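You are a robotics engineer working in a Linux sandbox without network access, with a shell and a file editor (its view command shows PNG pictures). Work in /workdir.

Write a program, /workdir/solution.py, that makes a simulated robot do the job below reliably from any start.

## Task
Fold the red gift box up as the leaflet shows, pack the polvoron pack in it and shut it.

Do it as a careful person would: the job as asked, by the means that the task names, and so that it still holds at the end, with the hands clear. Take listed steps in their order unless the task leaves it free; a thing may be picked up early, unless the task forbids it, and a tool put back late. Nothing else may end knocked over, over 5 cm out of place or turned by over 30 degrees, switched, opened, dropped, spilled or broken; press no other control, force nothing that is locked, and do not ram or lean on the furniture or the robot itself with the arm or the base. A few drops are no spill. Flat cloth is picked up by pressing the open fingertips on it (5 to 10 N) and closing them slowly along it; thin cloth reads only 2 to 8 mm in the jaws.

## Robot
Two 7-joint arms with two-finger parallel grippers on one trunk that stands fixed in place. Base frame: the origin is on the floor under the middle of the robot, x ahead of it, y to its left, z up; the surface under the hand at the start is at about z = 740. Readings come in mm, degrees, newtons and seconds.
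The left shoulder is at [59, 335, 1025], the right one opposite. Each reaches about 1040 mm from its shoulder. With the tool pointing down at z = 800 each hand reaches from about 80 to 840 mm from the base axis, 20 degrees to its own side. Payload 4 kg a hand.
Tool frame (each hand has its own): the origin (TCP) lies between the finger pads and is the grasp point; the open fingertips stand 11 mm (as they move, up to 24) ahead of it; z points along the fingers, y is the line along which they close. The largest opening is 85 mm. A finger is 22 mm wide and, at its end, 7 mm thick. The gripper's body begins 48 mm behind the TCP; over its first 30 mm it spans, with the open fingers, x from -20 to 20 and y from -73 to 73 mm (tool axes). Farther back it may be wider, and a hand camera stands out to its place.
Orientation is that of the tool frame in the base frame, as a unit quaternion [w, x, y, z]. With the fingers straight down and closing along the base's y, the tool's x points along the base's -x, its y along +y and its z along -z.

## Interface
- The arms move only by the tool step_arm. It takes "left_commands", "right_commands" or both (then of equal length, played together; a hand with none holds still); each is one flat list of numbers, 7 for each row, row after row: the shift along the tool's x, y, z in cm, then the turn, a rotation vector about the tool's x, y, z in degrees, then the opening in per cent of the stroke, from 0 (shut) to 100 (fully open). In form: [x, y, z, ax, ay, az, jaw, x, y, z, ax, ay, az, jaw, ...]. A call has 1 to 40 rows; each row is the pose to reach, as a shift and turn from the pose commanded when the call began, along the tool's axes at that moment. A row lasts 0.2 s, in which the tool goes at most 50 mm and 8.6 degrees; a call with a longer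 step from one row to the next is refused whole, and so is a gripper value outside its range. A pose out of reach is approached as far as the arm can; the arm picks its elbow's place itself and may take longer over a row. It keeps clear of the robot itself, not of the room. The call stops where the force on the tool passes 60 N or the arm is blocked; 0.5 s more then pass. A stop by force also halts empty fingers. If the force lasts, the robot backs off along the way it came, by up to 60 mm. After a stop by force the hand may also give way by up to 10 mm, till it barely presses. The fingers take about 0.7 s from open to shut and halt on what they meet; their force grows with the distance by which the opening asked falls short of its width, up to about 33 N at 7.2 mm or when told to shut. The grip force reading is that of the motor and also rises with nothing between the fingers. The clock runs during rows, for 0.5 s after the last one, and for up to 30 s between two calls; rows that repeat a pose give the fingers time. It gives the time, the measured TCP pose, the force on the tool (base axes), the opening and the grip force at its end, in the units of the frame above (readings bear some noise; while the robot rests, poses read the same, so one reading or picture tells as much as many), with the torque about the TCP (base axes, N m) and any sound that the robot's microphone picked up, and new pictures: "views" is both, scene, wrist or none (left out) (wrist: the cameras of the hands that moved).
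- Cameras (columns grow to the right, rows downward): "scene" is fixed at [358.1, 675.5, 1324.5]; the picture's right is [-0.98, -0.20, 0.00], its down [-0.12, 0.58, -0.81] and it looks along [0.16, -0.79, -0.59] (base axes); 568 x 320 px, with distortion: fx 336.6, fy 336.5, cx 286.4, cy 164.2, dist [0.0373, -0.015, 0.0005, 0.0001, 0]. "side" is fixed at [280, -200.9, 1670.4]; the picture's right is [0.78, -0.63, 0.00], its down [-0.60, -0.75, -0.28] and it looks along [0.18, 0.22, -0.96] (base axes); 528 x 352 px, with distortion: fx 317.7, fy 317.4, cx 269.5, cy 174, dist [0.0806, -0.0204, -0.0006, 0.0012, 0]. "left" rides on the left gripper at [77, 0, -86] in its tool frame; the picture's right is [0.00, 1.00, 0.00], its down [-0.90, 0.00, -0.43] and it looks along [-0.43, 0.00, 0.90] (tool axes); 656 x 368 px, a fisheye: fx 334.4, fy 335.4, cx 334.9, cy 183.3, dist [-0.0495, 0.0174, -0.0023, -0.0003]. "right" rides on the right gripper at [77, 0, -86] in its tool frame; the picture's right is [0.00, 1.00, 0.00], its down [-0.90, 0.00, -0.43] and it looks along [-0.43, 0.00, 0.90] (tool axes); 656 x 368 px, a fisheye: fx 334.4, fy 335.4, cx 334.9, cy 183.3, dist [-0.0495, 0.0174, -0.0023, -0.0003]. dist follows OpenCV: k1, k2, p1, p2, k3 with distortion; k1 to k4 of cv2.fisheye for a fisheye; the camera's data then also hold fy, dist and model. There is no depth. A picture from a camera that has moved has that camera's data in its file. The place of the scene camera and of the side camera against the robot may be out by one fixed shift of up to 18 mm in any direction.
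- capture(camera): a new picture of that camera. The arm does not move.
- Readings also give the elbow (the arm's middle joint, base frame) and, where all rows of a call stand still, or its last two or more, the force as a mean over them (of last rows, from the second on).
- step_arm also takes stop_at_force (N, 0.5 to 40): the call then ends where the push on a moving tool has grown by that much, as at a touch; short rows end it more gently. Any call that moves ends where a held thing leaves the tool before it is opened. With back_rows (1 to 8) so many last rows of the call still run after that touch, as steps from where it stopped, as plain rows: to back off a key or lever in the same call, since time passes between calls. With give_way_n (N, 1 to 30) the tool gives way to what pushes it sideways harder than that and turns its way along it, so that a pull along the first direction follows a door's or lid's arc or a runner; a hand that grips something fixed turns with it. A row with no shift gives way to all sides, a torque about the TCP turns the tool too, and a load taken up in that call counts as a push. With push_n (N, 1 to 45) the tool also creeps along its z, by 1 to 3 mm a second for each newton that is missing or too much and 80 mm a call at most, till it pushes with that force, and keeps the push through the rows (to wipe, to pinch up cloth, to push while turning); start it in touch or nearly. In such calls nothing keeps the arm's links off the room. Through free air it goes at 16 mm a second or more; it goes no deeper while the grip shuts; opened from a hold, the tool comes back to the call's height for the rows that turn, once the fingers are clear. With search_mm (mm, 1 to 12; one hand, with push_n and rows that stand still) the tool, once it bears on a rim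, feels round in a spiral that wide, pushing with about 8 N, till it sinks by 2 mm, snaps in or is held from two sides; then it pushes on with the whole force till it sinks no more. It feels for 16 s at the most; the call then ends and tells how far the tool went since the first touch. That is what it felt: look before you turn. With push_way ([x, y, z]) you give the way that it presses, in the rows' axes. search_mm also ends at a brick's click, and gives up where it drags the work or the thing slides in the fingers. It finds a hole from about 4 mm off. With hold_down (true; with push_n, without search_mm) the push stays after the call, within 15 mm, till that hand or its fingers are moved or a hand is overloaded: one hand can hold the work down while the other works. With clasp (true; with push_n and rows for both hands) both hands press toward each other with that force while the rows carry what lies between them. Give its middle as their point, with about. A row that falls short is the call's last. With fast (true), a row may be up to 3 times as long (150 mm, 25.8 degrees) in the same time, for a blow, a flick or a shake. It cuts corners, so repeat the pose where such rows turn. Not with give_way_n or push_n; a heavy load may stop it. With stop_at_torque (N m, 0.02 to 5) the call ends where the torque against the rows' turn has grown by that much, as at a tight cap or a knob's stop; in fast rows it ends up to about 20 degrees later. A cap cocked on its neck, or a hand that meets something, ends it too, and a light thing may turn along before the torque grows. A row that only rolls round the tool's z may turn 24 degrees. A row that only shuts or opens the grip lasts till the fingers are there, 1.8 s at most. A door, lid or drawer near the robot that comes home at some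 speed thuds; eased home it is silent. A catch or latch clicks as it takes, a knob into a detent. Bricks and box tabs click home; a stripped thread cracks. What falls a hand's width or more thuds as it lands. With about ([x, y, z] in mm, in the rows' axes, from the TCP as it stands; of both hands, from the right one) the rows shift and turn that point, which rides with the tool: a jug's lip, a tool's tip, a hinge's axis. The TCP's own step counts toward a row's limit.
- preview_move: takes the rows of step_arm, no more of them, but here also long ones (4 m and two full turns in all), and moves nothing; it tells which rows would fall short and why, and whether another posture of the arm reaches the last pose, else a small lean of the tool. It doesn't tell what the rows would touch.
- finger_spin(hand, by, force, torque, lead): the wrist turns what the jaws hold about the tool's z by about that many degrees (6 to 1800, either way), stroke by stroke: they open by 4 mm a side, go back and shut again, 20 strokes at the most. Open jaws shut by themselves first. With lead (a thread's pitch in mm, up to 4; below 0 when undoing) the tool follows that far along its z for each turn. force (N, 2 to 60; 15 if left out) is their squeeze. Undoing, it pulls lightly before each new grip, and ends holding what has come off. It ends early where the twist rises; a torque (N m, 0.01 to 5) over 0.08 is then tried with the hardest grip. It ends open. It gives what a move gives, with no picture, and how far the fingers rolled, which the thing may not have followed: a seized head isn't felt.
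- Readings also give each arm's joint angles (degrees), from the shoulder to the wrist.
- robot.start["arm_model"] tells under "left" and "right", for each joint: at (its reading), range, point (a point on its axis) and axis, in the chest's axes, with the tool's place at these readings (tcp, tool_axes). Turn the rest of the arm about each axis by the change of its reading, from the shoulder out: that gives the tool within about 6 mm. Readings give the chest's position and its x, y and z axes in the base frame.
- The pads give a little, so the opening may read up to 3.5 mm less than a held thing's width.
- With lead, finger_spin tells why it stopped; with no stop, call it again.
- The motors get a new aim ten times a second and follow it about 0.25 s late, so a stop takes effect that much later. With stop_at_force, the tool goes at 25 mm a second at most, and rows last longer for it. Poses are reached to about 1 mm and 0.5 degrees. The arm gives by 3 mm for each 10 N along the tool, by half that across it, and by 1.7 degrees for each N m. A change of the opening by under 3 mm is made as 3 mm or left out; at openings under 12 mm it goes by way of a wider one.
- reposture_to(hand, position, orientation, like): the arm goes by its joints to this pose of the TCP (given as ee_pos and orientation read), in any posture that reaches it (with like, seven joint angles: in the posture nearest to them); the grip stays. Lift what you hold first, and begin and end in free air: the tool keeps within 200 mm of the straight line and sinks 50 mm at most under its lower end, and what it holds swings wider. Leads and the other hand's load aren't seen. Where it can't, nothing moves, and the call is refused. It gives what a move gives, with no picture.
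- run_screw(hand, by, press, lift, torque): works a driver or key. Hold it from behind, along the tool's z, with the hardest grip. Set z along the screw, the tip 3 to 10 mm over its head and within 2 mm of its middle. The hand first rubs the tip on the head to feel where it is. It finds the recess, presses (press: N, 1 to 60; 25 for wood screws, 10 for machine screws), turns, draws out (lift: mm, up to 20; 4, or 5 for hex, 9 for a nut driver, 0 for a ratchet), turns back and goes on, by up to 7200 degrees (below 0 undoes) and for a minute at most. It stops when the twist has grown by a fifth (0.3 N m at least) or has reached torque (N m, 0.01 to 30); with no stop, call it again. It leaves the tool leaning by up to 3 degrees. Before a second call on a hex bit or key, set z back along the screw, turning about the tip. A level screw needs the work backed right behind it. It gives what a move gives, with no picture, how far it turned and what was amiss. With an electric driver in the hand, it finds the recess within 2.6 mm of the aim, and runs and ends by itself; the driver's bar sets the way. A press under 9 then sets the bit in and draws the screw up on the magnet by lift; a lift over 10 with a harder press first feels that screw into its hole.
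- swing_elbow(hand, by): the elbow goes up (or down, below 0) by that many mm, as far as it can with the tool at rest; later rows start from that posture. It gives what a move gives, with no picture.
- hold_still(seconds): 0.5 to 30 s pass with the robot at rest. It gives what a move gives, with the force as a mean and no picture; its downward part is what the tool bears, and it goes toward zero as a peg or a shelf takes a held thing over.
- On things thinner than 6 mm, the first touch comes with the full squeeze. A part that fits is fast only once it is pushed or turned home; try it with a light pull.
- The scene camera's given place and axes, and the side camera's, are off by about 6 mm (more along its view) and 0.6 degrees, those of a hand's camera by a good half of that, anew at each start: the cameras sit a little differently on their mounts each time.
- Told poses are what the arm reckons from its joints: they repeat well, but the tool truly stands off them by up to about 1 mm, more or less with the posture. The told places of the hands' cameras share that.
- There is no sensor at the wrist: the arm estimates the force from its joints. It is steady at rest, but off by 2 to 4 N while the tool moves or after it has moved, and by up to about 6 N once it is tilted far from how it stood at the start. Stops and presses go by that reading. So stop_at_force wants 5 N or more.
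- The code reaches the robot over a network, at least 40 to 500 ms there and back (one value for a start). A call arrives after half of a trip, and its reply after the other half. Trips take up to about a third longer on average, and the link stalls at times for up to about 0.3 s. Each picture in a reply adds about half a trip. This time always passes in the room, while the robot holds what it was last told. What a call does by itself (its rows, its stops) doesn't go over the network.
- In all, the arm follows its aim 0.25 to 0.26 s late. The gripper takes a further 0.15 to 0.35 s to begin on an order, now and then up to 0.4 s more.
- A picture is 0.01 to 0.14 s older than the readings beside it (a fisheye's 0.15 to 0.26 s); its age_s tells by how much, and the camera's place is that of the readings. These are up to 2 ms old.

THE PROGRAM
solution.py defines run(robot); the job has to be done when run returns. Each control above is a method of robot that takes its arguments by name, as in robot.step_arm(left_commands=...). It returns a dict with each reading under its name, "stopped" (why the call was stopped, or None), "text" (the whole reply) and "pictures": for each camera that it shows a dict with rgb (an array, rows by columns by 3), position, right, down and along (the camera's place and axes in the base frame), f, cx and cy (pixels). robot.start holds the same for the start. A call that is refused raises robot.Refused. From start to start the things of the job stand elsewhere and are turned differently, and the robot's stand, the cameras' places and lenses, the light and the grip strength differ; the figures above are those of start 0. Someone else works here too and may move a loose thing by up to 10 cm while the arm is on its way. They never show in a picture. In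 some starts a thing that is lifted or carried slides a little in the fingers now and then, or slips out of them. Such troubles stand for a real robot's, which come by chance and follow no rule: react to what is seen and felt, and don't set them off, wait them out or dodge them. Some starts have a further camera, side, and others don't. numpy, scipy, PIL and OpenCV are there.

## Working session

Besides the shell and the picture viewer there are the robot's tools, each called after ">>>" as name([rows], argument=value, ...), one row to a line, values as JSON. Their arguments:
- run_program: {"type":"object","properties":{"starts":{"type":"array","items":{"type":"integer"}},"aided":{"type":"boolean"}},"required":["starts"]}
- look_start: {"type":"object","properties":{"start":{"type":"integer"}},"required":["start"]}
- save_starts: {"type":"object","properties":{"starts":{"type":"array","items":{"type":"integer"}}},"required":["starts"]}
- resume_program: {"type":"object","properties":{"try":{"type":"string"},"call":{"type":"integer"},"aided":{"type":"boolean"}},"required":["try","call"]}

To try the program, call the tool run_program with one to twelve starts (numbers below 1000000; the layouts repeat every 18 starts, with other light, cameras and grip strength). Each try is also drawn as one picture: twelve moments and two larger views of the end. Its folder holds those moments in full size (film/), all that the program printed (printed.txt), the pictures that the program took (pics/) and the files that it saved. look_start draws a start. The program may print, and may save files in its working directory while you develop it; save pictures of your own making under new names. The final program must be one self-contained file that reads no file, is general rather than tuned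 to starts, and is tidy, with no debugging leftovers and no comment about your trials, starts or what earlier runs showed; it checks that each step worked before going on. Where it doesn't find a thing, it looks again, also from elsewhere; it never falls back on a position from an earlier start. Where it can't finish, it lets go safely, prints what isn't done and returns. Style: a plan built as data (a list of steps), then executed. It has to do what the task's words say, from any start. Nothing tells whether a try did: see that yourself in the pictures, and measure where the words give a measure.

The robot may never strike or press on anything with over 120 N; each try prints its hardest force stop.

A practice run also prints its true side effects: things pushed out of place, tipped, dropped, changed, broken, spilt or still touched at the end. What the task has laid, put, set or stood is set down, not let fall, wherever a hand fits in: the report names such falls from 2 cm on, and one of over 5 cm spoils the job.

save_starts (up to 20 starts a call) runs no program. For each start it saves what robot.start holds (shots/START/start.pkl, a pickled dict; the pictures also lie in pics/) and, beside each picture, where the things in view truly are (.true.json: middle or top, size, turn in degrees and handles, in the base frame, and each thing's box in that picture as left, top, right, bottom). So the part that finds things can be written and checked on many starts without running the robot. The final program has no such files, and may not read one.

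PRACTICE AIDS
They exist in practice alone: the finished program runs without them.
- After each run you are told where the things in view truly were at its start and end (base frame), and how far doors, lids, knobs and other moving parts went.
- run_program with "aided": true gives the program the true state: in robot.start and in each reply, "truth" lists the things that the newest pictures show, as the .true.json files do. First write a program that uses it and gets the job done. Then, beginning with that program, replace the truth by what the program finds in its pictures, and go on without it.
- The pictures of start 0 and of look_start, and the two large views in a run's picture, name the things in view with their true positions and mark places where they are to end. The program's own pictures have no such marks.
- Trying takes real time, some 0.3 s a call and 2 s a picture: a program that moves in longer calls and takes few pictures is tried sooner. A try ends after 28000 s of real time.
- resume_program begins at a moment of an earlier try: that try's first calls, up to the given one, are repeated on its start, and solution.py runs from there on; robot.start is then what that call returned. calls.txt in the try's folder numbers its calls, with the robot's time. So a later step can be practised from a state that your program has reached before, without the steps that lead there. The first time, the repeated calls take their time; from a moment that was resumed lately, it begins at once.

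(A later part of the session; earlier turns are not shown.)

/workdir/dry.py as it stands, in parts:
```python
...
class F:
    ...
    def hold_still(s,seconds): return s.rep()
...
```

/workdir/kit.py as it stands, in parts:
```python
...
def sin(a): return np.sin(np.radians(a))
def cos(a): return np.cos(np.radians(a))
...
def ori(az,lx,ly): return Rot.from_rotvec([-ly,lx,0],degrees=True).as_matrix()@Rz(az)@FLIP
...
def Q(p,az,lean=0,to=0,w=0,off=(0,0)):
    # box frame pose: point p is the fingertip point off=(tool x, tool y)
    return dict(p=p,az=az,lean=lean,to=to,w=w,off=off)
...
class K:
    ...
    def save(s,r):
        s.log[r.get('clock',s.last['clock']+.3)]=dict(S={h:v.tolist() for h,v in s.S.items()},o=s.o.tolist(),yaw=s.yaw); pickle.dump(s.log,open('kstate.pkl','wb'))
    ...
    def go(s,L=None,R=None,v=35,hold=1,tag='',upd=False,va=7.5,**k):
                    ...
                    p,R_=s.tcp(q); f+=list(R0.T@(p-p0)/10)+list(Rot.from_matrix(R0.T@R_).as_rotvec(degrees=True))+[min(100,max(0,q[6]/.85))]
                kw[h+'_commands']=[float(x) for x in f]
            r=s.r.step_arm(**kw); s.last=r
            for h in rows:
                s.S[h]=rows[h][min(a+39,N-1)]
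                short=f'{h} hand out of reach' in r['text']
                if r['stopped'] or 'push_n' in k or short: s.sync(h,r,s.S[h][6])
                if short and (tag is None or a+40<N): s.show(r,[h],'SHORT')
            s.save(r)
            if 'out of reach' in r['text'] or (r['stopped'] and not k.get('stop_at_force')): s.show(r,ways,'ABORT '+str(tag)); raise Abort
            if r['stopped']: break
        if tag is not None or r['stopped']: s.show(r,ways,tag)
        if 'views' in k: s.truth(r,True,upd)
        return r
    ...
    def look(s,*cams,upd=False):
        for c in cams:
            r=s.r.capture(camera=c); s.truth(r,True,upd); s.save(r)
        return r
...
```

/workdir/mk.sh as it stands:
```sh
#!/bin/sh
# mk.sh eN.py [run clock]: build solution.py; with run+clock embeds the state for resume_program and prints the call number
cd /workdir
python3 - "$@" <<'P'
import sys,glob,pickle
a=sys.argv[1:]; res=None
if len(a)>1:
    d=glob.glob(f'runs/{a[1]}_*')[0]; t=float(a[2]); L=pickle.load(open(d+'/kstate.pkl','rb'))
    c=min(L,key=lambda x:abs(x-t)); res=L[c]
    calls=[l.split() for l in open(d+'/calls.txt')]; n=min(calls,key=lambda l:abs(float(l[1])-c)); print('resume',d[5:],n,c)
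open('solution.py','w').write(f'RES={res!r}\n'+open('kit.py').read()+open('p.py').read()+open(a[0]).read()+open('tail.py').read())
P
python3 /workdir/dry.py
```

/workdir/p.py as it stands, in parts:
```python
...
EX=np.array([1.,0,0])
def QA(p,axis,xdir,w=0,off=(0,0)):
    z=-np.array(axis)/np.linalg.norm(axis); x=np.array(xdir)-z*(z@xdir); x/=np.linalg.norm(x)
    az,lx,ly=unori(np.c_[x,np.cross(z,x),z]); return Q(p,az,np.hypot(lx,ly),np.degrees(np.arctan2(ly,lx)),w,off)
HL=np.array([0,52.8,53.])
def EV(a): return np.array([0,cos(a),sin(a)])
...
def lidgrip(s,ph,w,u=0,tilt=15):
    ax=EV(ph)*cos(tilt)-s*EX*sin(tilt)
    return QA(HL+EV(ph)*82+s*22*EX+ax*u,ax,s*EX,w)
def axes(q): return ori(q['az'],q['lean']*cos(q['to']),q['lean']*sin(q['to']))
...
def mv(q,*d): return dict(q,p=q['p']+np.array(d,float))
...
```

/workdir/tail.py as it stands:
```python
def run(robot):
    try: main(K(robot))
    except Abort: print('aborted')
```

```bash
cd /workdir && cat >> p.py <<'E'
def tuckpt(L,t,r,gap=0,x=0,b=40):
    R=ori(-90,b,0); m=EV(L+t+90)
    p=HL+EV(L)*99.6+EV(L+t)*r+x*EX-m*(.85+gap)
    return Q(p,-90,b,0,0,(-11,7))
def backup(k):
    B=lambda y,z: Q([0,53+y,z],180,25,90,0,(0,7))
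    print(axes(B(0,0)).round(2).tolist(),axes(tuckpt(0,0,0)).round(2).tolist())
    k.go(L=[mv(B(70,140),-120,0,0),B(40,70),B(10,40)],tag=None);k.go(L=B(0,40),v=5,tag='back')
def shut(k,r=26,dbg=True):
    lk=lambda: dbg and k.look('side')
    k.go(R=lidgrip(-1,138,50),hold=3,tag=None)
    a=lidgrip(-1,125,70,90);k.go(R=[lidgrip(-1,130,70,45),a],tag=None);k.look('side',upd=True)
    backup(k)
    T=lambda L,t,gap=0: tuckpt(L,t,r,gap)
    k.go(R=[mv(T(125,8),40,0,70),mv(T(100,8),0,0,45),T(100,8)],tag=None);lk()
    k.go(R=[T(L,8) for L in (110,125,140,155,168,178)],v=12,tag='down');lk()
    k.go(R=[T(178,25),T(176,45),T(173,62),T(170,72)],v=5,tag='over');lk()
    k.go(R=[T(163,82),T(155,92),T(149,101),T(147,107)],v=5,tag='lift');lk()
    k.go(R=[T(152,107),T(157,107),T(163,103)],v=5,tag='in');lk()
E
cat > e18.py <<'E'
def main(k):
    shut(k);k.look('scene','left','right')
E
./mk.sh e18.py 029 371; python3 -c "
exec(open('/workdir/kit.py').read())
print(ori(180,0,25).round(2)); print(ori(-90,40,0).round(2))"
```

```text
resume 029_start4 ['178', '370.6', 's', 'capture'] 370.7
dry ok 19 calls 34 s
[[-1.   0.   0. ]
 [ 0.   0.9 -0.4]
 [-0.  -0.4 -0.9]]
[[ 0.  -0.8 -0.6]
 [-1.  -0.   0. ]
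 [-0.   0.6 -0.8]]
```

```bash
cd /workdir && sed -i 's/return Q(p,-90,b,0,0,(-11,7))/return Q(p,-90,b,0,0,(-11,-7))/; s/180,25,90,0,(0,7))/180,25,90,0,(0,-7))/; /print(axes(B/d' p.py && ./mk.sh e18.py 029 371
```

```text
resume 029_start4 ['178', '370.6', 's', 'capture'] 370.7
dry ok 19 calls 34 s
```

>>> resume_program(try="029_start4", call=178, aided=true)

```text
start 4: the program ran to its end; ended at 407 s after 19 calls; force stops 0; side effects: gift box lid is still touched; gift box back is still touched; picture: runs/030_start4/film.png
truly, at the start (base frame, mm): red gift box middle [383.0, 96.0, 741.0], turned -90.0 degrees; polvoron pack middle [426.0, -288.0, 753.0], turned -91.0 degrees; red gift box inside top [387.0, 96.0, 742.0], turned -90.0 degrees; red gift box left lid wing middle [537.0, 198.0, 741.0], turned to 0.0 degrees (shut 90.0, open 0.0); red gift box left back ear middle [458.0, 207.0, 741.0], turned to 0.0 degrees (shut 90.0, open 0.0); red gift box lid middle [536.0, 96.0, 741.0], turned to -0.0 degrees (shut 90.0, open 0.0); red gift box back wall middle [460.0, 96.0, 741.0], turned to -0.0 degrees (shut 90.0, open 0.0); red gift box tuck flap middle [608.0, 96.0, 741.0], turned to -0.0 degrees (shut 90.0, open 0.0); red gift box left outer wall middle [383.0, 213.0, 741.0], turned to -0.0 degrees (shut 90.0, open 0.0); red gift box left wall top middle [383.0, 242.0, 741.0], turned to -0.0 degrees (shut 90.0, open 0.0); red gift box left inner wall middle [383.0, 269.0, 741.0], turned to -0.0 degrees (shut 90.0, open 0.0); red gift box right inner wall middle [382.0, -76.0, 741.0], turned to -0.0 degrees (shut 90.0, open 0.0); red gift box right lid wing middle [537.0, -6.0, 741.0], turned to 0.0 degrees (shut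 90.0, open 0.0); red gift box right wall top middle [382.0, -49.0, 741.0], turned to -0.0 degrees (shut 90.0, open 0.0); red gift box right back ear middle [458.0, -14.0, 741.0], turned to 0.0 degrees (shut 90.0, open 0.0); red gift box left front ear middle [308.0, 207.0, 741.0], turned to -0.0 degrees (shut 90.0, open 0.0)
truly, at the end (base frame, mm): red gift box middle [407.0, 57.0, 741.0], turned -91.0 degrees; red gift box tuck flap middle [335.0, 59.0, 793.0], turned to 13.5 degrees (shut 90.0, open 0.0); red gift box back wall middle [458.0, 56.0, 767.0], turned to 91.5 degrees (shut 90.0, open 0.0); red gift box front wall middle [356.0, 58.0, 767.0], turned to 90.3 degrees (shut 90.0, open 0.0); red gift box lid middle [407.0, 57.0, 795.0], turned to 85.9 degrees (shut 90.0, open 0.0); red gift box right front ear middle [377.0, -31.0, 765.0], turned to 89.4 degrees (shut 90.0, open 0.0); red gift box right lid wing middle [403.0, -25.0, 776.0], turned to 91.4 degrees (shut 90.0, open 0.0); red gift box right wall top middle [405.0, -31.0, 793.0], turned to 95.9 degrees (shut 90.0, open 0.0); red gift box left back ear middle [437.0, 145.0, 765.0], turned to 89.5 degrees (shut 90.0, open 0.0); red gift box right inner wall middle [406.0, -28.0, 767.0], turned to 83.2 degrees (shut 90.0, open 0.0); red gift box left lid wing middle [406.0, 139.0, 776.0], turned to 92.1 degrees (shut 90.0, open 0.0); red gift box right outer wall middle [405.0, -34.0, 767.0], turned to 89.5 degrees (shut 90.0, open 0.0); red gift box left wall top middle [409.0, 146.0, 793.0], turned to 92.3 degrees (shut 90.0, open 0.0); red gift box left inner wall middle [409.0, 143.0, 767.0], turned to 86.9 degrees (shut 90.0, open 0.0); red gift box left outer wall middle [409.0, 148.0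, 767.0], turned to 89.5 degrees (shut 90.0, open 0.0); gift box leaflet middle [833.0, 50.0, 873.0], turned -105.0 degrees
truly, parts that move: red gift box left lid wing turns from 90 (shut) to 0 (open) degrees: 0 at the start, 0 to 172 on the way, 92.1 at the end; red gift box left back ear turns from 90 (shut) to 0 (open) degrees: 0 at the start, 0 to 89.5 on the way, 89.5 at the end; red gift box lid turns from 90 (shut) to 0 (open) degrees: -0 at the start, -31.9 to 87.5 on the way, 85.9 at the end; red gift box back wall turns from 90 (shut) to 0 (open) degrees: -0 at the start, -0 to 91.5 on the way, 91.5 at the end; red gift box tuck flap turns from 90 (shut) to 0 (open) degrees: -0 at the start, -0 to 24 on the way, 13.5 at the end; red gift box left outer wall turns from 90 (shut) to 0 (open) degrees: -0 at the start, -0 to 89.5 on the way, 89.5 at the end; red gift box left wall top turns from 90 (shut) to 0 (open) degrees: -0 at the start, -0 to 92.4 on the way, 92.3 at the end; red gift box left inner wall turns from 90 (shut) to 0 (open) degrees: -0 at the start, -0 to 86.9 on the way, 86.9 at the end
   T: B=92 F=90 LBe=90 LFe=89 Li=87 Lo=90 Lt=92 Lw=92 Ri=83 Rt=96 Rw=91 box405,57,-91 lid=46 tk=1
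   T: F=90 LBe=90 LFe=89 Lo=90 Lt=92 Lw=92 RFe=89 Ri=83 Ro=90 Rt=96 Rw=91 box406,58,-91 lid=16 tk=13
back t387.6 L[ 0.2 59.1 36.9] F[-1 -1  0] w0 j7 -113  
   T: B=91 F=90 LBe=90 Li=87 Lo=90 Lt=92 Lw=92 Ri=83 Ro=90 Rt=96 Rw=91 box406,58,-91 lid=16 tk=13
down t397.1 R[ -5.2 -84.   59.4] F[0 0 1] w0 j7 35  
   T: B=92 F=90 LBe=90 Li=87 Lt=92 Lw=92 RFe=89 Ri=83 Ro=90 Rt=96 Rw=91 box406,58,-91 lid=84 tk=17
over t399.6 R[ -5.2 -70.7  52.6] F[-1 -4  2] w0 j7 37  
   T: B=92 F=90 LBe=90 Li=87 Lt=92 Lw=92 RFe=89 Ri=83 Ro=90 Rt=96 Rw=91 box408,58,-91 lid=88 tk=24
lift t402.8 R[ -5.  -50.4  87.1] F[-1 -1 -1] w0 j7 50  
   T: B=92 F=90 LBe=90 Li=87 Lo=90 Lt=92 Lw=92 RFe=89 Ri=83 Rt=96 Rw=91 box407,57,-91 lid=71 tk=14
in t405.4 R[ -4.8 -56.1  61.2] F[0 1 1] w0 j7 42  
   T: B=92 F=90 LBe=90 Li=87 Lt=92 Lw=92 RFe=89 Ri=83 Ro=90 Rt=96 Rw=91 box407,57,-91 lid=86 tk=14
   T: B=92 F=90 LBe=90 Li=87 Lt=92 Lw=92 RFe=89 Ri=83 Ro=90 Rt=96 Rw=91 box407,57,-91 lid=86 tk=14
   T: B=92 F=90 LBe=90 LFe=89 Li=87 Lo=90 Lt=92 Lw=92 RFe=89 Ri=83 Ro=90 Rt=96 box407,57,-91 lid=86 tk=14
   T: B=92 F=90 LBe=90 Li=87 Lo=90 Lt=92 Lw=92 RFe=89 Ri=83 Ro=90 Rt=96 Rw=91 box407,57,-91 lid=86 tk=14
```

```bash
cd /workdir && ls runs/030_start4/film runs/030_start4/pics | head -60 | tr '\n' ' ' && python3 sheet.py last film 8:14 3 1
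```

```text
runs/030_start4/film: 00_290s.png 01_308s.png 02_308s.png 03_326s.png 04_345s.png 05_345s.png 06_366s.png 07_366s.png 08_386s.png 09_406s.png 10_406s.png 11_407s.png  runs/030_start4/pics: 222_side.json 222_side.png 225_side.json 225_side.png 231_side.json 231_side.png 233_side.json 233_side.png 235_side.json 235_side.png 237_side.json 237_side.png 239_side.json 239_side.png 240_scene.json 240_scene.png 241_left.json 241_left.png 242_right.json 242_right.png 
```

View /workdir/v/a.png

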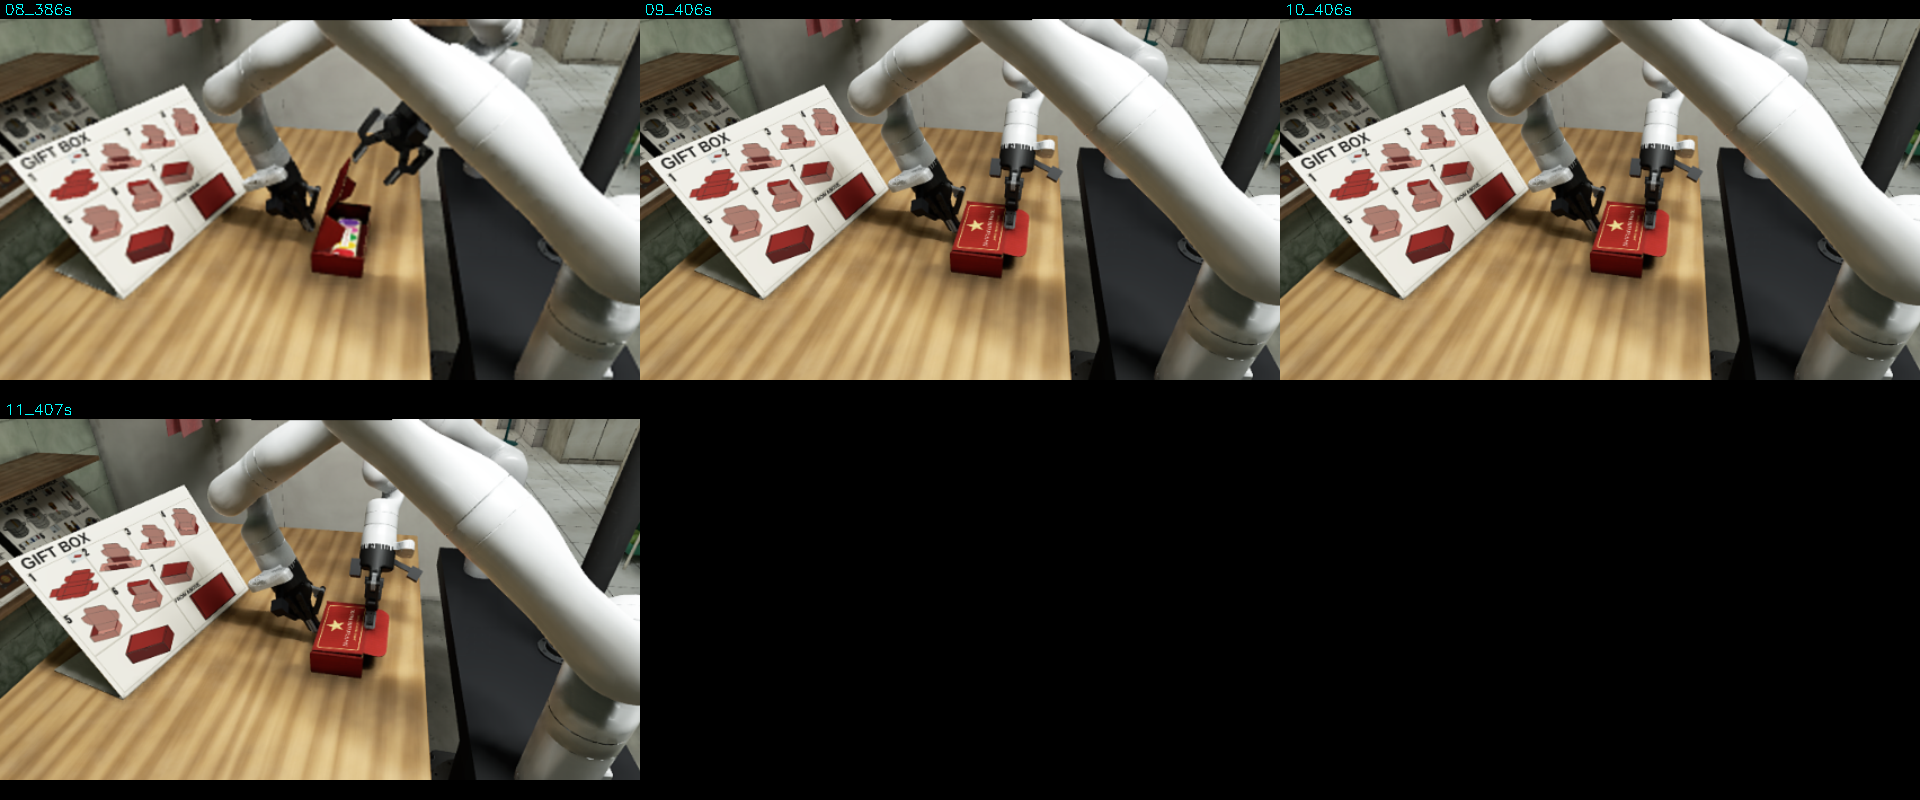

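```bash
cd /workdir && python3 - <<'E'
s=open('p.py').read()
s=s.replace("HL=np.array([0,52.8,53.])","HL=np.array([0,51,53.])")
s=s.replace("B=lambda y,z: Q([0,53+y,z]","B=lambda y,z: Q([0,51.5+y,z]")
a=s.index("    k.go(R=[T(178,25)")
s=s[:a]+'''    tuckin(k,r)
def tuckin(k,r=26,dbg=True):
    lk=lambda: dbg and k.look('side')
    T=lambda L,t,gap=0: tuckpt(L,t,r,gap)
    k.go(R=[T(179,25),T(178,45)],v=5,tag='over');lk()
    k.go(R=[T(177,62),T(175,77)],v=5,tag='over');lk()
    k.go(R=[T(168,84),T(158,93)],v=5,tag='lift');lk()
    k.go(R=[T(150,103),T(147,110)],v=5,tag='lift');lk()
    k.go(R=[T(152,111),T(157,111),T(162,106)],v=5,tag='in');lk()
'''
open('p.py','w').write(s)
E
cat > e18.py <<'E'
def main(k):
    tuckin(k)
E
./mk.sh e18.py 030 397.1
```

```text
resume 030_start4 ['187', '397.1', 's', 'step_arm'] 397.1
dry ok 10 calls 10 s
```

>>> resume_program(try="030_start4", call=187, aided=true)

```text
start 4: the program ran to its end; ended at 408 s after 10 calls; force stops 0; side effects: gift box lid is still touched; gift box back is still touched; picture: runs/031_start4/film.png
truly, at the start (base frame, mm): red gift box middle [383.0, 96.0, 741.0], turned -90.0 degrees; polvoron pack middle [426.0, -288.0, 753.0], turned -91.0 degrees; red gift box inside top [387.0, 96.0, 742.0], turned -90.0 degrees; red gift box left lid wing middle [537.0, 198.0, 741.0], turned to 0.0 degrees (shut 90.0, open 0.0); red gift box left back ear middle [458.0, 207.0, 741.0], turned to 0.0 degrees (shut 90.0, open 0.0); red gift box lid middle [536.0, 96.0, 741.0], turned to -0.0 degrees (shut 90.0, open 0.0); red gift box back wall middle [460.0, 96.0, 741.0], turned to -0.0 degrees (shut 90.0, open 0.0); red gift box tuck flap middle [608.0, 96.0, 741.0],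 turned to -0.0 degrees (shut 90.0, open 0.0); red gift box left outer wall middle [383.0, 213.0, 741.0], turned to -0.0 degrees (shut 90.0, open 0.0); red gift box left wall top middle [383.0, 242.0, 741.0], turned to -0.0 degrees (shut 90.0, open 0.0); red gift box left inner wall middle [383.0, 269.0, 741.0], turned to -0.0 degrees (shut 90.0, open 0.0); red gift box right inner wall middle [382.0, -76.0, 741.0], turned to -0.0 degrees (shut 90.0, open 0.0); red gift box right lid wing middle [537.0, -6.0, 741.0], turned to 0.0 degrees (shut 90.0, open 0.0); red gift box right wall top middle [382.0, -49.0, 741.0], turned to -0.0 degrees (shut 90.0, open 0.0); red gift box right back ear middle [458.0, -14.0, 741.0], turned to 0.0 degrees (shut 90.0, open 0.0); red gift box left front ear middle [308.0, 207.0, 741.0], turned to -0.0 degrees (shut 90.0, open 0.0)
truly, at the end (base frame, mm): red gift box middle [407.0, 58.0, 741.0], turned -91.0 degrees; polvoron pack middle [400.0, 58.0, 755.0], turned -90.0 degrees; red gift box tuck flap middle [336.0, 60.0, 792.0], turned to 22.5 degrees (shut 90.0, open 0.0); red gift box front wall middle [357.0, 59.0, 767.0], turned to 90.7 degrees (shut 90.0, open 0.0); red gift box lid middle [407.0, 58.0, 796.0], turned to 85.0 degrees (shut 90.0, open 0.0); red gift box right lid wing middle [403.0, -24.0, 777.0], turned to 91.4 degrees (shut 90.0, open 0.0); red gift box right front ear middle [377.0, -30.0, 765.0], turned to 89.4 degrees (shut 90.0, open 0.0); red gift box right wall top middle [406.0, -30.0, 793.0], turned to 95.9 degrees (shut 90.0, open 0.0); red gift box right inner wall middle [406.0, -28.0, 767.0], turned to 83.2 degrees (shut 90.0, open 0.0); red gift box left lid wing middle [406.0, 140.0, 777.0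], turned to 92.1 degrees (shut 90.0, open 0.0); red gift box right outer wall middle [406.0, -33.0, 767.0], turned to 89.5 degrees (shut 90.0, open 0.0); red gift box left wall top middle [409.0, 147.0, 793.0], turned to 92.3 degrees (shut 90.0, open 0.0); red gift box left outer wall middle [409.0, 149.0, 767.0], turned to 89.5 degrees (shut 90.0, open 0.0); gift box leaflet middle [833.0, 50.0, 873.0], turned -105.0 degrees
truly, parts that move: red gift box left lid wing turns from 90 (shut) to 0 (open) degrees: 0 at the start, 0 to 92.1 on the way, 92.1 at the end; red gift box left back ear turns from 90 (shut) to 0 (open) degrees: 0 at the start, 0 to 0 on the way, 0 at the end; red gift box lid turns from 90 (shut) to 0 (open) degrees: -0 at the start, -0 to 87.2 on the way, 85 at the end; red gift box back wall turns from 90 (shut) to 0 (open) degrees: -0 at the start, -0 to 91.5 on the way, 91.5 at the end; red gift box tuck flap turns from 90 (shut) to 0 (open) degrees: -0 at the start, -0 to 48 on the way, 22.5 at the end; red gift box left outer wall turns from 90 (shut) to 0 (open) degrees: -0 at the start, -0 to 89.5 on the way, 89.5 at the end; red gift box left wall top turns from 90 (shut) to 0 (open) degrees: -0 at the start, -0 to 92.3 on the way, 92.3 at the end; red gift box left inner wall turns from 90 (shut) to 0 (open) degrees: -0 at the start, -0 to 86.9 on the way, 86.9 at the end
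   T: B=92 F=90 Li=87 Lo=90 Lt=92 Lw=92 RFe=89 Ri=83 Ro=90 Rt=96 Rw=91 box406,58,-91 lid=84 tk=17
over t398.7 R[ -5.4 -80.9  45.3] F[ 1 -2  5] w0 j7 34  
   T: B=92 F=90 Li=87 Lo=90 Lt=92 Lw=92 RFe=89 Ri=83 Ro=90 Rt=96 Rw=91 box406,58,-91 lid=87 tk=35
over t400.7 R[ -5.5 -73.   42.2] F[-1 -7  1] w0 j7 37  
   T: B=91 F=91 Li=87 Lo=90 Lt=92 Lw=92 RFe=90 Ri=83 Ro=90 Rt=96 Rw=91 box410,58,-91 lid=87 tk=48
lift t403.3 R[ -5.1 -61.5  71.1] F[ 1 -1  0] w0 j7 41  
   T: B=92 F=91 Li=87 Lo=90 Lt=92 Lw=92 RFe=90 Ri=83 Ro=90 Rt=96 Rw=91 box407,58,-91 lid=80 tk=23
lift t405.5 R[ -5.  -50.5  86.6] F[ 1 -1  0] w0 j7 49  
   T: B=91 F=91 Li=87 Lo=90 Lt=92 Lw=92 RFe=90 Ri=83 Ro=90 Rt=96 Rw=91 box407,58,-91 lid=71 tk=22
in t407.9 R[ -5.  -56.7  62.7] F[-1  0  1] w0 j7 42  
   T: B=92 F=91 Li=87 Lo=90 Lt=92 Lw=92 RFe=89 Ri=83 Ro=90 Rt=96 Rw=91 box407,58,-91 lid=85 tk=22
```

```bash
cd /workdir && python3 - <<'E'
s=open('p.py').read()
a=s.index("def tuckpt(")
s=s[:a]+'''def lidstop(lam,dy=0,w=68,z=44): return Q([0,52+dy,z],0,lam,90,w,(0,-w/2))
def edgepush(p,g,s=14,b=35):
    ax=EX*sin(b)+EV(90-g)*cos(b); n=EV(180-g)
    return QA(p-ax*s+n*11,ax,n)
def tucktip(L,t): return HL+EV(L)*99.6+EV(L+t)*45
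def shut(k,dbg=True):
    lk=lambda: dbg and k.look('side')
    k.go(L=[mv(lidstop(47,50),-150,0,90),mv(lidstop(47,45),0,0,25),lidstop(47,10)],tag='stop')
    k.go(R=lidgrip(-1,138,30),hold=3,tag=None)
    a=lidgrip(-1,136,30,28);k.go(R=[a,mv(a,135,0,0)],tag=None)
    k.go(L=lidstop(47),v=4,tag='stop');k.look('side',upd=False)
    a=edgepush(tucktip(139,13)+EV(143)*15,30)
    k.go(R=[mv(a,100,0,20),a],tag=None);lk()
    k.go(R=[edgepush(tucktip(139,13),30),edgepush(tucktip(140,30),29),edgepush(tucktip(141,50),25)],v=5,tag='50');lk()
    k.go(R=[edgepush(tucktip(141,70),17),edgepush(tucktip(141,90),8),edgepush(np.array([0,-42,73.]),0)],v=5,tag='110');lk()
    k.go(L=lidstop(32),R=edgepush(np.array([0,-44.5,71.]),-6),va=3,tag='enter');lk()
    k.go(L=lidstop(26),va=3,tag='enter');lk()
    k.go(R=edgepush(np.array([0,-70,75.]),-6),tag='off');lk()
    k.go(L=lidstop(13),va=3,tag='down');lk()
    k.go(R=[Q([10,-70,100],-90,35,0),Q([10,-32,80],-90,35,0)],tag=None)
    k.go(R=Q([10,-32,54],-90,35,0),v=5,tag='press');lk()
    k.go(R=Q([40,-32,120],-90,35,0),L=[mv(lidstop(20,10),0,0,10),mv(lidstop(25,30),-50,0,100)],tag='up');lk()
    k.r.hold_still(seconds=5);lk()
'''
open('p.py','w').write(s)
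E
cat > e18.py <<'E'
def main(k):
    shut(k)
E
./mk.sh e18.py 029 371; python3 -c "
exec(open('/workdir/kit.py').read())
print(ori(0,0,47).round(2))"
```

```text
resume 029_start4 ['178', '370.6', 's', 'capture'] 370.7
dry ok 26 calls 37 s
call 0 left D 695 j6 113 W [ 697.   59. 1044.]
call 2 right D 216 j6 45 W [ 143. -147. 1092.]
call 5 right D 266 j6 5 W [ 225. -178. 1160.]
[[ 1.   0.   0. ]
 [ 0.  -0.7 -0.7]
 [ 0.   0.7 -0.7]]
```

```bash
cd /workdir && python3 - <<'E'
s=open('p.py').read()
s=s.replace("""    k.go(R=lidgrip(-1,138,30),hold=3,tag=None)
    a=lidgrip(-1,136,30,28);k.go(R=[a,mv(a,135,0,0)],tag=None)
""","""    k.go(R=lidgrip(-1,138,85),hold=3,tag=None)
    a=lidgrip(-1,138,85);k.go(R=dict(lidgrip(-1,125,85),p=a['p']+EV(122)*85),tag=None)
""").replace("k.go(R=[mv(a,100,0,20),a],tag=None)","k.go(R=[mv(a,0,-30,50),a],tag=None)")
open('p.py','w').write(s)
E
./mk.sh e18.py 029 371
```

```text
resume 029_start4 ['178', '370.6', 's', 'capture'] 370.7
dry ok 26 calls 37 s
call 0 left D 695 j6 113 W [ 697.   59. 1044.]
```

>>> resume_program(try="029_start4", call=178, aided=true)

```text
start 4: the program ran to its end; ended at 398 s after 12 calls; force stops 0; side effects: gift box lid is still touched; gift box flap is still touched; picture: runs/032_start4/film.png
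truly, at the start (base frame, mm): red gift box middle [383.0, 96.0, 741.0], turned -90.0 degrees; polvoron pack middle [426.0, -288.0, 753.0], turned -91.0 degrees; red gift box inside top [387.0, 96.0, 742.0], turned -90.0 degrees; red gift box left lid wing middle [537.0, 198.0, 741.0], turned to 0.0 degrees (shut 90.0, open 0.0); red gift box left back ear middle [458.0, 207.0, 741.0], turned to 0.0 degrees (shut 90.0, open 0.0); red gift box lid middle [536.0, 96.0, 741.0], turned to -0.0 degrees (shut 90.0, open 0.0); red gift box back wall middle [460.0, 96.0, 741.0], turned to -0.0 degrees (shut 90.0, open 0.0); red gift box tuck flap middle [608.0, 96.0, 741.0], turned to -0.0 degrees (shut 90.0, open 0.0); red gift box left outer wall middle [383.0, 213.0, 741.0], turned to -0.0 degrees (shut 90.0, open 0.0); red gift box left wall top middle [383.0, 242.0, 741.0], turned to -0.0 degrees (shut 90.0, open 0.0); red gift box left inner wall middle [383.0, 269.0, 741.0], turned to -0.0 degrees (shut 90.0, open 0.0); red gift box right inner wall middle [382.0, -76.0, 741.0], turned to -0.0 degrees (shut 90.0, open 0.0); red gift box right lid wing middle [537.0, -6.0, 741.0], turned to 0.0 degrees (shut 90.0, open 0.0); red gift box right wall top middle [382.0, -49.0, 741.0], turned to -0.0 degrees (shut 90.0, open 0.0); red gift box right back ear middle [458.0, -14.0, 741.0], turned to 0.0 degrees (shut 90.0, open 0.0); red gift box left front ear middle [308.0, 207.0, 741.0], turned to -0.0 degrees (shut 90.0, open 0.0)
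truly, at the end (base frame, mm): red gift box middle [402.0, 61.0, 741.0], turned -87.0 degrees; polvoron pack middle [397.0, 61.0, 755.0], turned -85.0 degrees; red gift box inside top [406.0, 62.0, 742.0], turned -87.0 degrees; red gift box tuck flap middle [365.0, 60.0, 825.0], turned to 112.4 degrees (shut 90.0, open 0.0); red gift box lid middle [410.0, 62.0, 820.0], turned to 55.0 degrees (shut 90.0, open 0.0); red gift box front wall middle [351.0, 59.0, 767.0], turned to 89.6 degrees (shut 90.0, open 0.0); red gift box left lid wing middle [395.0, 143.0, 805.0], turned to 92.1 degrees (shut 90.0, open 0.0); red gift box right wall top middle [407.0, -27.0, 793.0], turned to 95.9 degrees (shut 90.0, open 0.0); red gift box right front ear middle [377.0, -29.0, 765.0], turned to 89.4 degrees (shut 90.0, open 0.0); red gift box left wall top middle [398.0, 150.0, 793.0], turned to 92.2 degrees (shut 90.0, open 0.0); red gift box right inner wall middle [406.0, -24.0, 767.0], turned to 83.3 degrees (shut 90.0, open 0.0); red gift box right outer wall middle [407.0, -30.0, 767.0], turned to 89.5 degrees (shut 90.0, open 0.0); red gift box left inner wall middle [398.0, 147.0, 767.0], turned to 86.9 degrees (shut 90.0, open 0.0); red gift box left outer wall middle [398.0, 152.0, 767.0], turned to 89.5 degrees (shut 90.0, open 0.0); gift box leaflet middle [833.0, 50.0, 873.0], turned -105.0 degrees
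truly, parts that move: red gift box left lid wing turns from 90 (shut) to 0 (open) degrees: 0 at the start, 0 to 92.1 on the way, 92.1 at the end; red gift box left back ear turns from 90 (shut) to 0 (open) degrees: 0 at the start, 0 to 0 on the way, 0 at the end; red gift box lid turns from 90 (shut) to 0 (open) degrees: -0 at the start, -0 to 55 on the way, 55 at the end; red gift box back wall turns from 90 (shut) to 0 (open) degrees: -0 at the start, -0 to 91.5 on the way, 91.5 at the end; red gift box tuck flap turns from 90 (shut) to 0 (open) degrees: -0 at the start, -0 to 112.4 on the way, 112.4 at the end; red gift box left outer wall turns from 90 (shut) to 0 (open) degrees: -0 at the start, -0 to 89.5 on the way, 89.5 at the end; red gift box left wall top turns from 90 (shut) to 0 (open) degrees: -0 at the start, -0 to 92.3 on the way, 92.2 at the end; red gift box left inner wall turns from 90 (shut) to 0 (open) degrees: -0 at the start, -0 to 86.9 on the way, 86.9 at the end
   T: B=92 F=90 Li=87 Lo=90 Lt=92 Lw=92 RFe=89 Ri=83 Ro=90 Rt=96 Rw=91 box405,57,-91 lid=46 tk=1
stop t377.6 L[ 0.3 38.5 69.2] F[ 0 -1  2] w69 j7 57  
stop t383.5 L[ 0.4 29.  69.3] F[-1  0  2] w69 j7 57  
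   T: B=92 F=90 Li=87 Lo=90 Lt=92 Lw=92 RFe=89 Ri=83 Ro=90 Rt=96 Rw=91 box397,59,-90 lid=42 tk=8
   T: B=92 F=90 Li=87 Lo=90 Lt=92 Lw=92 RFe=89 Ri=83 Ro=90 Rt=96 Rw=91 box396,59,-90 lid=42 tk=8
50 t392.7 R[ -7.4 -88.7 102.1] F[ 1 -6  4] w0 j7 87  
   T: B=91 F=90 Li=87 Lo=90 Lt=92 Lw=92 RFe=89 Ri=83 Ro=90 Rt=96 Rw=91 box405,62,-87 lid=48 tk=40
110 t396.4 R[ -7.4 -55.4  60.1] F[ 0 -5 -1] w0 j7 60  
   T: B=92 F=90 Li=87 Lo=90 Lt=92 Lw=92 RFe=89 Ri=83 Ro=90 Rt=96 Rw=91 box405,61,-86 lid=44 tk=102
ABORT enter t398.4 L[-0.1 26.3 65.4] F[-1  2  2] w67 j7 57 R[ -7.9 -54.8  60. ] F[-1 -2 -1] w0 j7 52 stopped in row 3 (left hand): the held thing left the tool; the comman 
aborted
```

```bash
cd /workdir && python3 - <<'E'
s=open('kit.py').read()
s=s.replace("""            s.save(r)
            if 'out of reach'""","""            s.save(r)
            if 'held thing left' in (r['stopped'] or ''):
                print('(left the tool)',r['stopped'][:200]); return s.go(L=list(ways['left'][-1:]) if 'left' in ways else None,R=list(ways['right'][-1:]) if 'right' in ways else None,v=v,hold=hold,tag=tag,va=va,**k)
            if 'out of reach'""")
open('kit.py','w').write(s)
s=open('p.py').read()
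s=s.replace("""    k.go(L=lidstop(32),R=edge""","""    shut2(k)
def shut2(k,dbg=True):
    lk=lambda: dbg and k.look('side')
    k.go(L=lidstop(32),R=edge""")
open('p.py','w').write(s)
E
cat > e18.py <<'E'
def main(k):
    shut2(k)
E
./mk.sh e18.py 032 396.4
```

```text
resume 032_start4 ['188', '396.4', 's', 'step_arm'] 396.4
dry ok 15 calls 13 s
```

>>> resume_program(try="032_start4", call=188, aided=true)

```text
start 4: the program ran to its end; ended at 417 s after 16 calls; force stops 0; side effects: none; picture: runs/033_start4/film.png
truly, at the start (base frame, mm): red gift box middle [383.0, 96.0, 741.0], turned -90.0 degrees; polvoron pack middle [426.0, -288.0, 753.0], turned -91.0 degrees; red gift box inside top [387.0, 96.0, 742.0], turned -90.0 degrees; red gift box left lid wing middle [537.0, 198.0, 741.0], turned to 0.0 degrees (shut 90.0, open 0.0); red gift box left back ear middle [458.0, 207.0, 741.0], turned to 0.0 degrees (shut 90.0, open 0.0); red gift box lid middle [536.0, 96.0, 741.0], turned to -0.0 degrees (shut 90.0, open 0.0); red gift box back wall middle [460.0, 96.0, 741.0], turned to -0.0 degrees (shut 90.0, open 0.0); red gift box tuck flap middle [608.0, 96.0, 741.0], turned to -0.0 degrees (shut 90.0, open 0.0); red gift box left outer wall middle [383.0, 213.0, 741.0], turned to -0.0 degrees (shut 90.0, open 0.0); red gift box left wall top middle [383.0, 242.0, 741.0], turned to -0.0 degrees (shut 90.0, open 0.0); red gift box left inner wall middle [383.0, 269.0, 741.0], turned to -0.0 degrees (shut 90.0, open 0.0); red gift box right inner wall middle [382.0, -76.0, 741.0], turned to -0.0 degrees (shut 90.0, open 0.0); red gift box right lid wing middle [537.0, -6.0, 741.0], turned to 0.0 degrees (shut 90.0, open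 0.0); red gift box right wall top middle [382.0, -49.0, 741.0], turned to -0.0 degrees (shut 90.0, open 0.0); red gift box right back ear middle [458.0, -14.0, 741.0], turned to 0.0 degrees (shut 90.0, open 0.0); red gift box left front ear middle [308.0, 207.0, 741.0], turned to -0.0 degrees (shut 90.0, open 0.0)
truly, at the end (base frame, mm): red gift box middle [399.0, 62.0, 741.0], turned -88.0 degrees; polvoron pack middle [394.0, 61.0, 755.0], turned -86.0 degrees; red gift box right wall top middle [402.0, -27.0, 793.0], turned to 95.8 degrees (shut 90.0, open 0.0); red gift box lid middle [399.0, 62.0, 793.0], turned to 89.0 degrees (shut 90.0, open 0.0); red gift box right lid wing middle [401.0, -20.0, 773.0], turned to 91.4 degrees (shut 90.0, open 0.0); red gift box right front ear middle [373.0, -28.0, 766.0], turned to 89.4 degrees (shut 90.0, open 0.0); red gift box right inner wall middle [402.0, -24.0, 767.0], turned to 83.3 degrees (shut 90.0, open 0.0); red gift box right outer wall middle [402.0, -29.0, 767.0], turned to 89.5 degrees (shut 90.0, open 0.0); red gift box tuck flap middle [350.0, 60.0, 769.0], turned to 90.5 degrees (shut 90.0, open 0.0); red gift box front wall middle [348.0, 60.0, 767.0], turned to 89.1 degrees (shut 90.0, open 0.0); red gift box left wall top middle [397.0, 151.0, 793.0], turned to 92.2 degrees (shut 90.0, open 0.0); red gift box back wall middle [450.0, 64.0, 767.0], turned to 91.3 degrees (shut 90.0, open 0.0); red gift box left lid wing middle [395.0, 144.0, 773.0], turned to 92.1 degrees (shut 90.0, open 0.0); red gift box left inner wall middle [397.0, 148.0, 767.0], turned to 87.0 degrees (shut 90.0, open 0.0); red gift box left outer wall middle [396.0, 153.0, 767.0], turned to 89.5 degrees (shut 90.0, open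 0.0); gift box leaflet middle [833.0, 50.0, 873.0], turned -105.0 degrees
truly, parts that move: red gift box left lid wing turns from 90 (shut) to 0 (open) degrees: 0 at the start, 0 to 92.1 on the way, 92.1 at the end; red gift box left back ear turns from 90 (shut) to 0 (open) degrees: 0 at the start, 0 to 0 on the way, 0 at the end; red gift box lid turns from 90 (shut) to 0 (open) degrees: -0 at the start, -0 to 89 on the way, 89 at the end; red gift box back wall turns from 90 (shut) to 0 (open) degrees: -0 at the start, -0 to 91.5 on the way, 91.3 at the end; red gift box tuck flap turns from 90 (shut) to 0 (open) degrees: -0 at the start, -0 to 114.2 on the way, 90.5 at the end; red gift box left outer wall turns from 90 (shut) to 0 (open) degrees: -0 at the start, -0 to 89.5 on the way, 89.5 at the end; red gift box left wall top turns from 90 (shut) to 0 (open) degrees: -0 at the start, -0 to 92.3 on the way, 92.2 at the end; red gift box left inner wall turns from 90 (shut) to 0 (open) degrees: -0 at the start, -0 to 87 on the way, 87 at the end
   T: B=92 F=90 Li=87 Lo=90 Lt=92 Lw=92 RFe=89 Ri=83 Ro=90 Rt=96 Rw=91 box405,61,-86 lid=44 tk=102
(left the tool) stopped in row 3 (left hand): the held thing left the tool; the commanded pose is now the measured one
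enter t399.1 L[ 0.1 24.1 62.5] F[-2  1  1] w67 j7 56 R[ -8.4 -54.4  59.1] F[-1 -2 -1] w0 j7 46  
   T: B=92 F=90 Li=87 Lo=90 Lt=92 Lw=92 RFe=89 Ri=83 Ro=90 Rt=96 Rw=91 box401,61,-88 lid=62 tk=114
enter t400.7 L[ 0.2 21.8 60.5] F[-2  1  3] w68 j7 54  
   T: B=92 F=90 Li=87 Lo=90 Lt=92 Lw=92 RFe=89 Ri=83 Ro=90 Rt=96 Rw=91 box401,61,-88 lid=67 tk=114
off t402.1 R[ -8.  -79.9  62.8] F[-1  1 -1] w0 j7 39  
   T: B=92 F=89 Li=87 Lo=90 Lt=92 Lw=92 RFe=89 Ri=83 Ro=90 Rt=96 Rw=91 box400,62,-88 lid=68 tk=103
down t404.2 L[ 0.3 18.9 52.3] F[-3  1  0] w67 j7 49  
   T: B=92 F=89 Li=87 Lo=90 Lt=92 Lw=92 RFe=89 Ri=83 Ro=90 Rt=96 Rw=91 box399,62,-88 lid=82 tk=96
press t408.4 R[ 10.2 -32.3  55.6] F[4 0 5] w0 j7 68  
   T: B=91 F=89 Li=87 Lo=90 Lt=92 Lw=92 RFe=89 Ri=83 Ro=90 Rt=96 Rw=91 box399,62,-88 lid=89 tk=90
up t411.0 L[-50.   51.4 158.9] F[-2 -1 -2] w67 j7 58 R[ 39.9 -32.5 120.3] F[ 0  0 -1] w0 j7 83  
   T: B=91 F=89 Li=87 Lo=90 Lt=92 Lw=92 RFe=89 Ri=83 Ro=90 Rt=96 Rw=91 box399,62,-88 lid=89 tk=90
   T: B=91 F=89 Li=87 Lo=90 Lt=92 Lw=92 RFe=89 Ri=83 Ro=90 Rt=96 Rw=91 box399,62,-88 lid=89 tk=90
```

View /workdir/runs/033_start4/film.png

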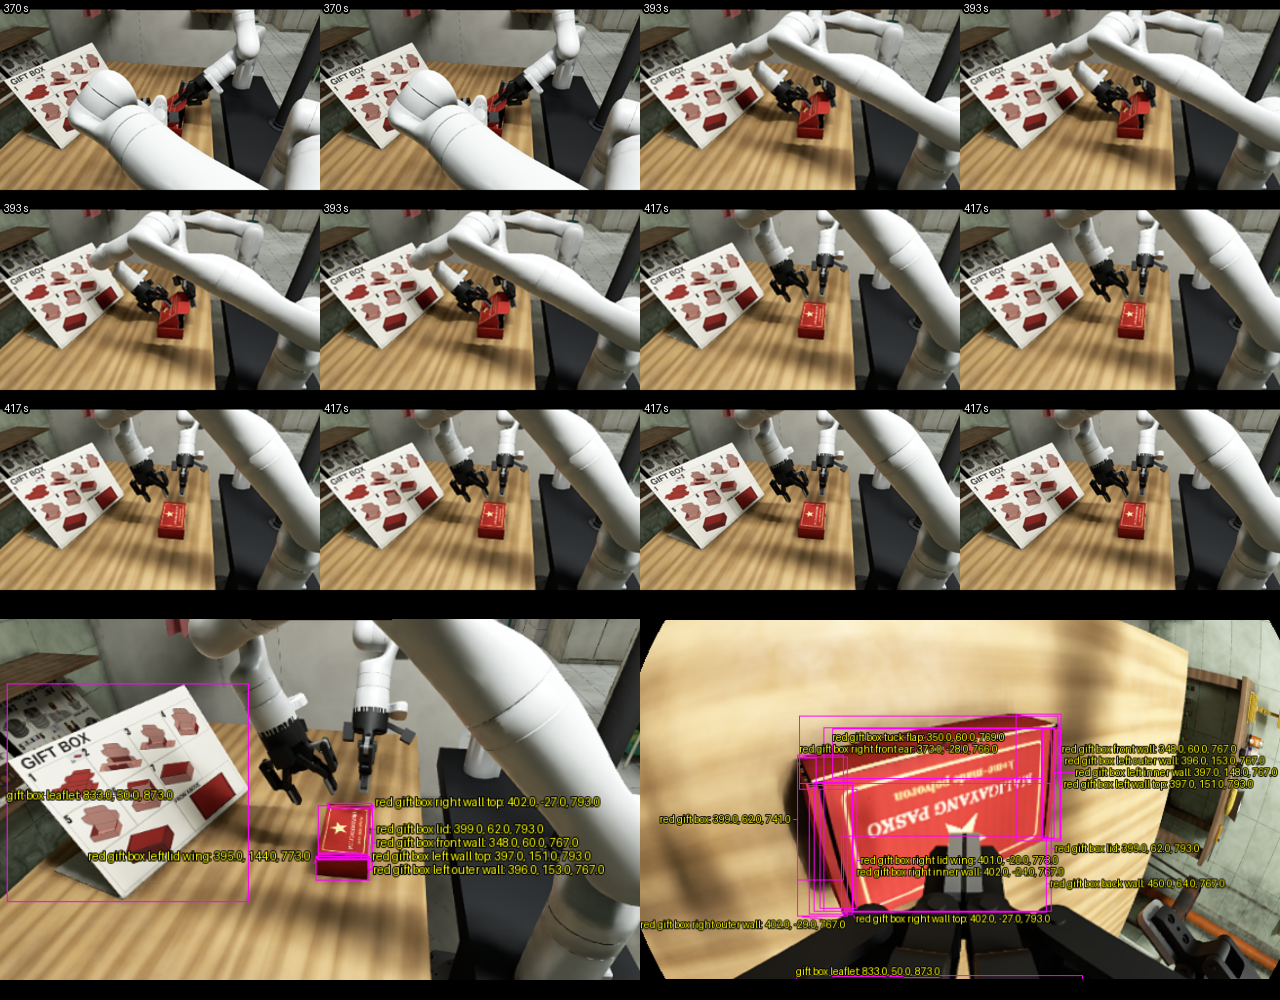

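```bash
cd /workdir && cp p.py p_works.py && cp kit.py kit_works.py
```

```text
(no output)
```

```bash
cd /workdir && cat lib.py sheet.py && python3 - <<'E'
import cv2,numpy as np
ims=[cv2.resize(cv2.imread(f'shots/{i}/pics/000_left.png'),(437,245)) for i in range(18)]
cv2.imwrite('v/a.png',np.vstack([np.hstack(ims[i:i+4]+[np.zeros_like(ims[0])]*(4-len(ims[i:i+4]))) for i in range(0,18,4)]))
import pickle
s=pickle.load(open('shots/0/start.pkl','rb'))
print({k:v for k,v in s['pictures']['left'].items() if k!='rgb'})
E
```

```text
import numpy as np, cv2
from scipy.spatial.transform import Rotation as Rot, Slerp
def qR(q): return Rot.from_quat([q[1],q[2],q[3],q[0]]).as_matrix()
def Rq(R):
    q=Rot.from_matrix(R).as_quat(); return [q[3],q[0],q[1],q[2]]
import json
def loadcam(png):
    c=json.load(open(png.replace('.png','.json'))); c['rgb']=cv2.imread(png)[:,:,::-1].copy()
    for k in('position','right','down','along','dist'): c[k]=np.array(c[k],float)
    return c
def project(c,P):
    d=np.asarray(P,float)-c['position']; x=d@c['right']; y=d@c['down']; z=d@c['along']; k=c['dist']
    if c['model']=='fisheye':
        r=np.hypot(x,y)+1e-9; t=np.arctan2(r,z); t2=t*t
        s=t*(1+t2*(k[0]+t2*(k[1]+t2*(k[2]+t2*k[3]))))/r; u,v=x*s,y*s
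    else:
        z=np.maximum(z,1e-3); a,b=x/z,y/z; r2=np.minimum(a*a+b*b,2.5); s=1+r2*(k[0]+r2*(k[1]+r2*k[4]))
        u=a*s+2*k[2]*a*b+k[3]*(r2+2*a*a); v=b*s+k[2]*(r2+2*b*b)+2*k[3]*a*b
    return np.stack([c['f']*u+c['cx'],c['fy']*v+c['cy']],-1)
def rectify(c,o,ex,ey,w,h):
    j,i=np.meshgrid(np.arange(w),np.arange(h))
    P=np.array(o)+j[...,None]*np.array(ex)+i[...,None]*np.array(ey)
    uv=project(c,P).astype(np.float32)
    return cv2.remap(c['rgb'],uv[...,0],uv[...,1],cv2.INTER_CUBIC)
import sys,cv2,glob,numpy as np
# usage: sheet.py run cam i0:i1[:step] cols scale [x0,y0,x1,y1] [gamma]
run,cam,sl,cols,sc=sys.argv[1:6]
d=sorted(glob.glob(f'/workdir/runs/{run}_*'))[0] if run!='last' else sorted(glob.glob('/workdir/runs/*'),key=lambda s:int(s.split('/')[-1].split('_')[0]))[-1]
f=sorted(glob.glob(d+'/film/*.png')) if cam=='film' else sorted(x for c in cam.split(',') for x in glob.glob(d+f'/pics/*_{c}.png'))
f=f[slice(*[int(x) if x else None for x in sl.split(':')])] if ':' in sl else [f[int(i)] for i in sl.split(',')]
ims=[]
for x in f:
    im=cv2.imread(x)
    if len(sys.argv)>6 and sys.argv[6]!='-':
        a=list(map(int,sys.argv[6].split(','))); im=im[a[1]:a[3],a[0]:a[2]]
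    im=cv2.resize(im,None,fx=float(sc),fy=float(sc),interpolation=cv2.INTER_CUBIC if float(sc)>1 else cv2.INTER_AREA)
    if len(sys.argv)>7: im=(255*(im/255.)**float(sys.argv[7])).astype('uint8')
    cv2.putText(im,x.split('/')[-1][:-4],(4,14),0,0.5,(255,255,0),1); ims.append(im)
H=max(i.shape[0] for i in ims);W=max(i.shape[1] for i in ims);c=int(cols)
ims=[np.pad(i,((0,H-i.shape[0]),(0,W-i.shape[1]),(0,0))) for i in ims]
while len(ims)%c: ims.append(ims[0]*0)
cv2.imwrite('/workdir/v/a.png',np.vstack([np.hstack(ims[i:i+c]) for i in range(0,len(ims),c)]))
{'position': array([ 430.3,  195.6, 1133.2]), 'right': array([-0.0014,  1.    , -0.0017]), 'down': array([0.9029, 0.0021, 0.4299]), 'along': array([ 4.299e-01, -9.000e-04, -9.029e-01]), 'f': 334.4, 'cx': 334.9, 'cy': 183.3, 'fy': 335.4, 'dist': array([-0.0495,  0.0174, -0.0023, -0.0003]), 'model': 'fisheye', 'age_s': 0.179}
```

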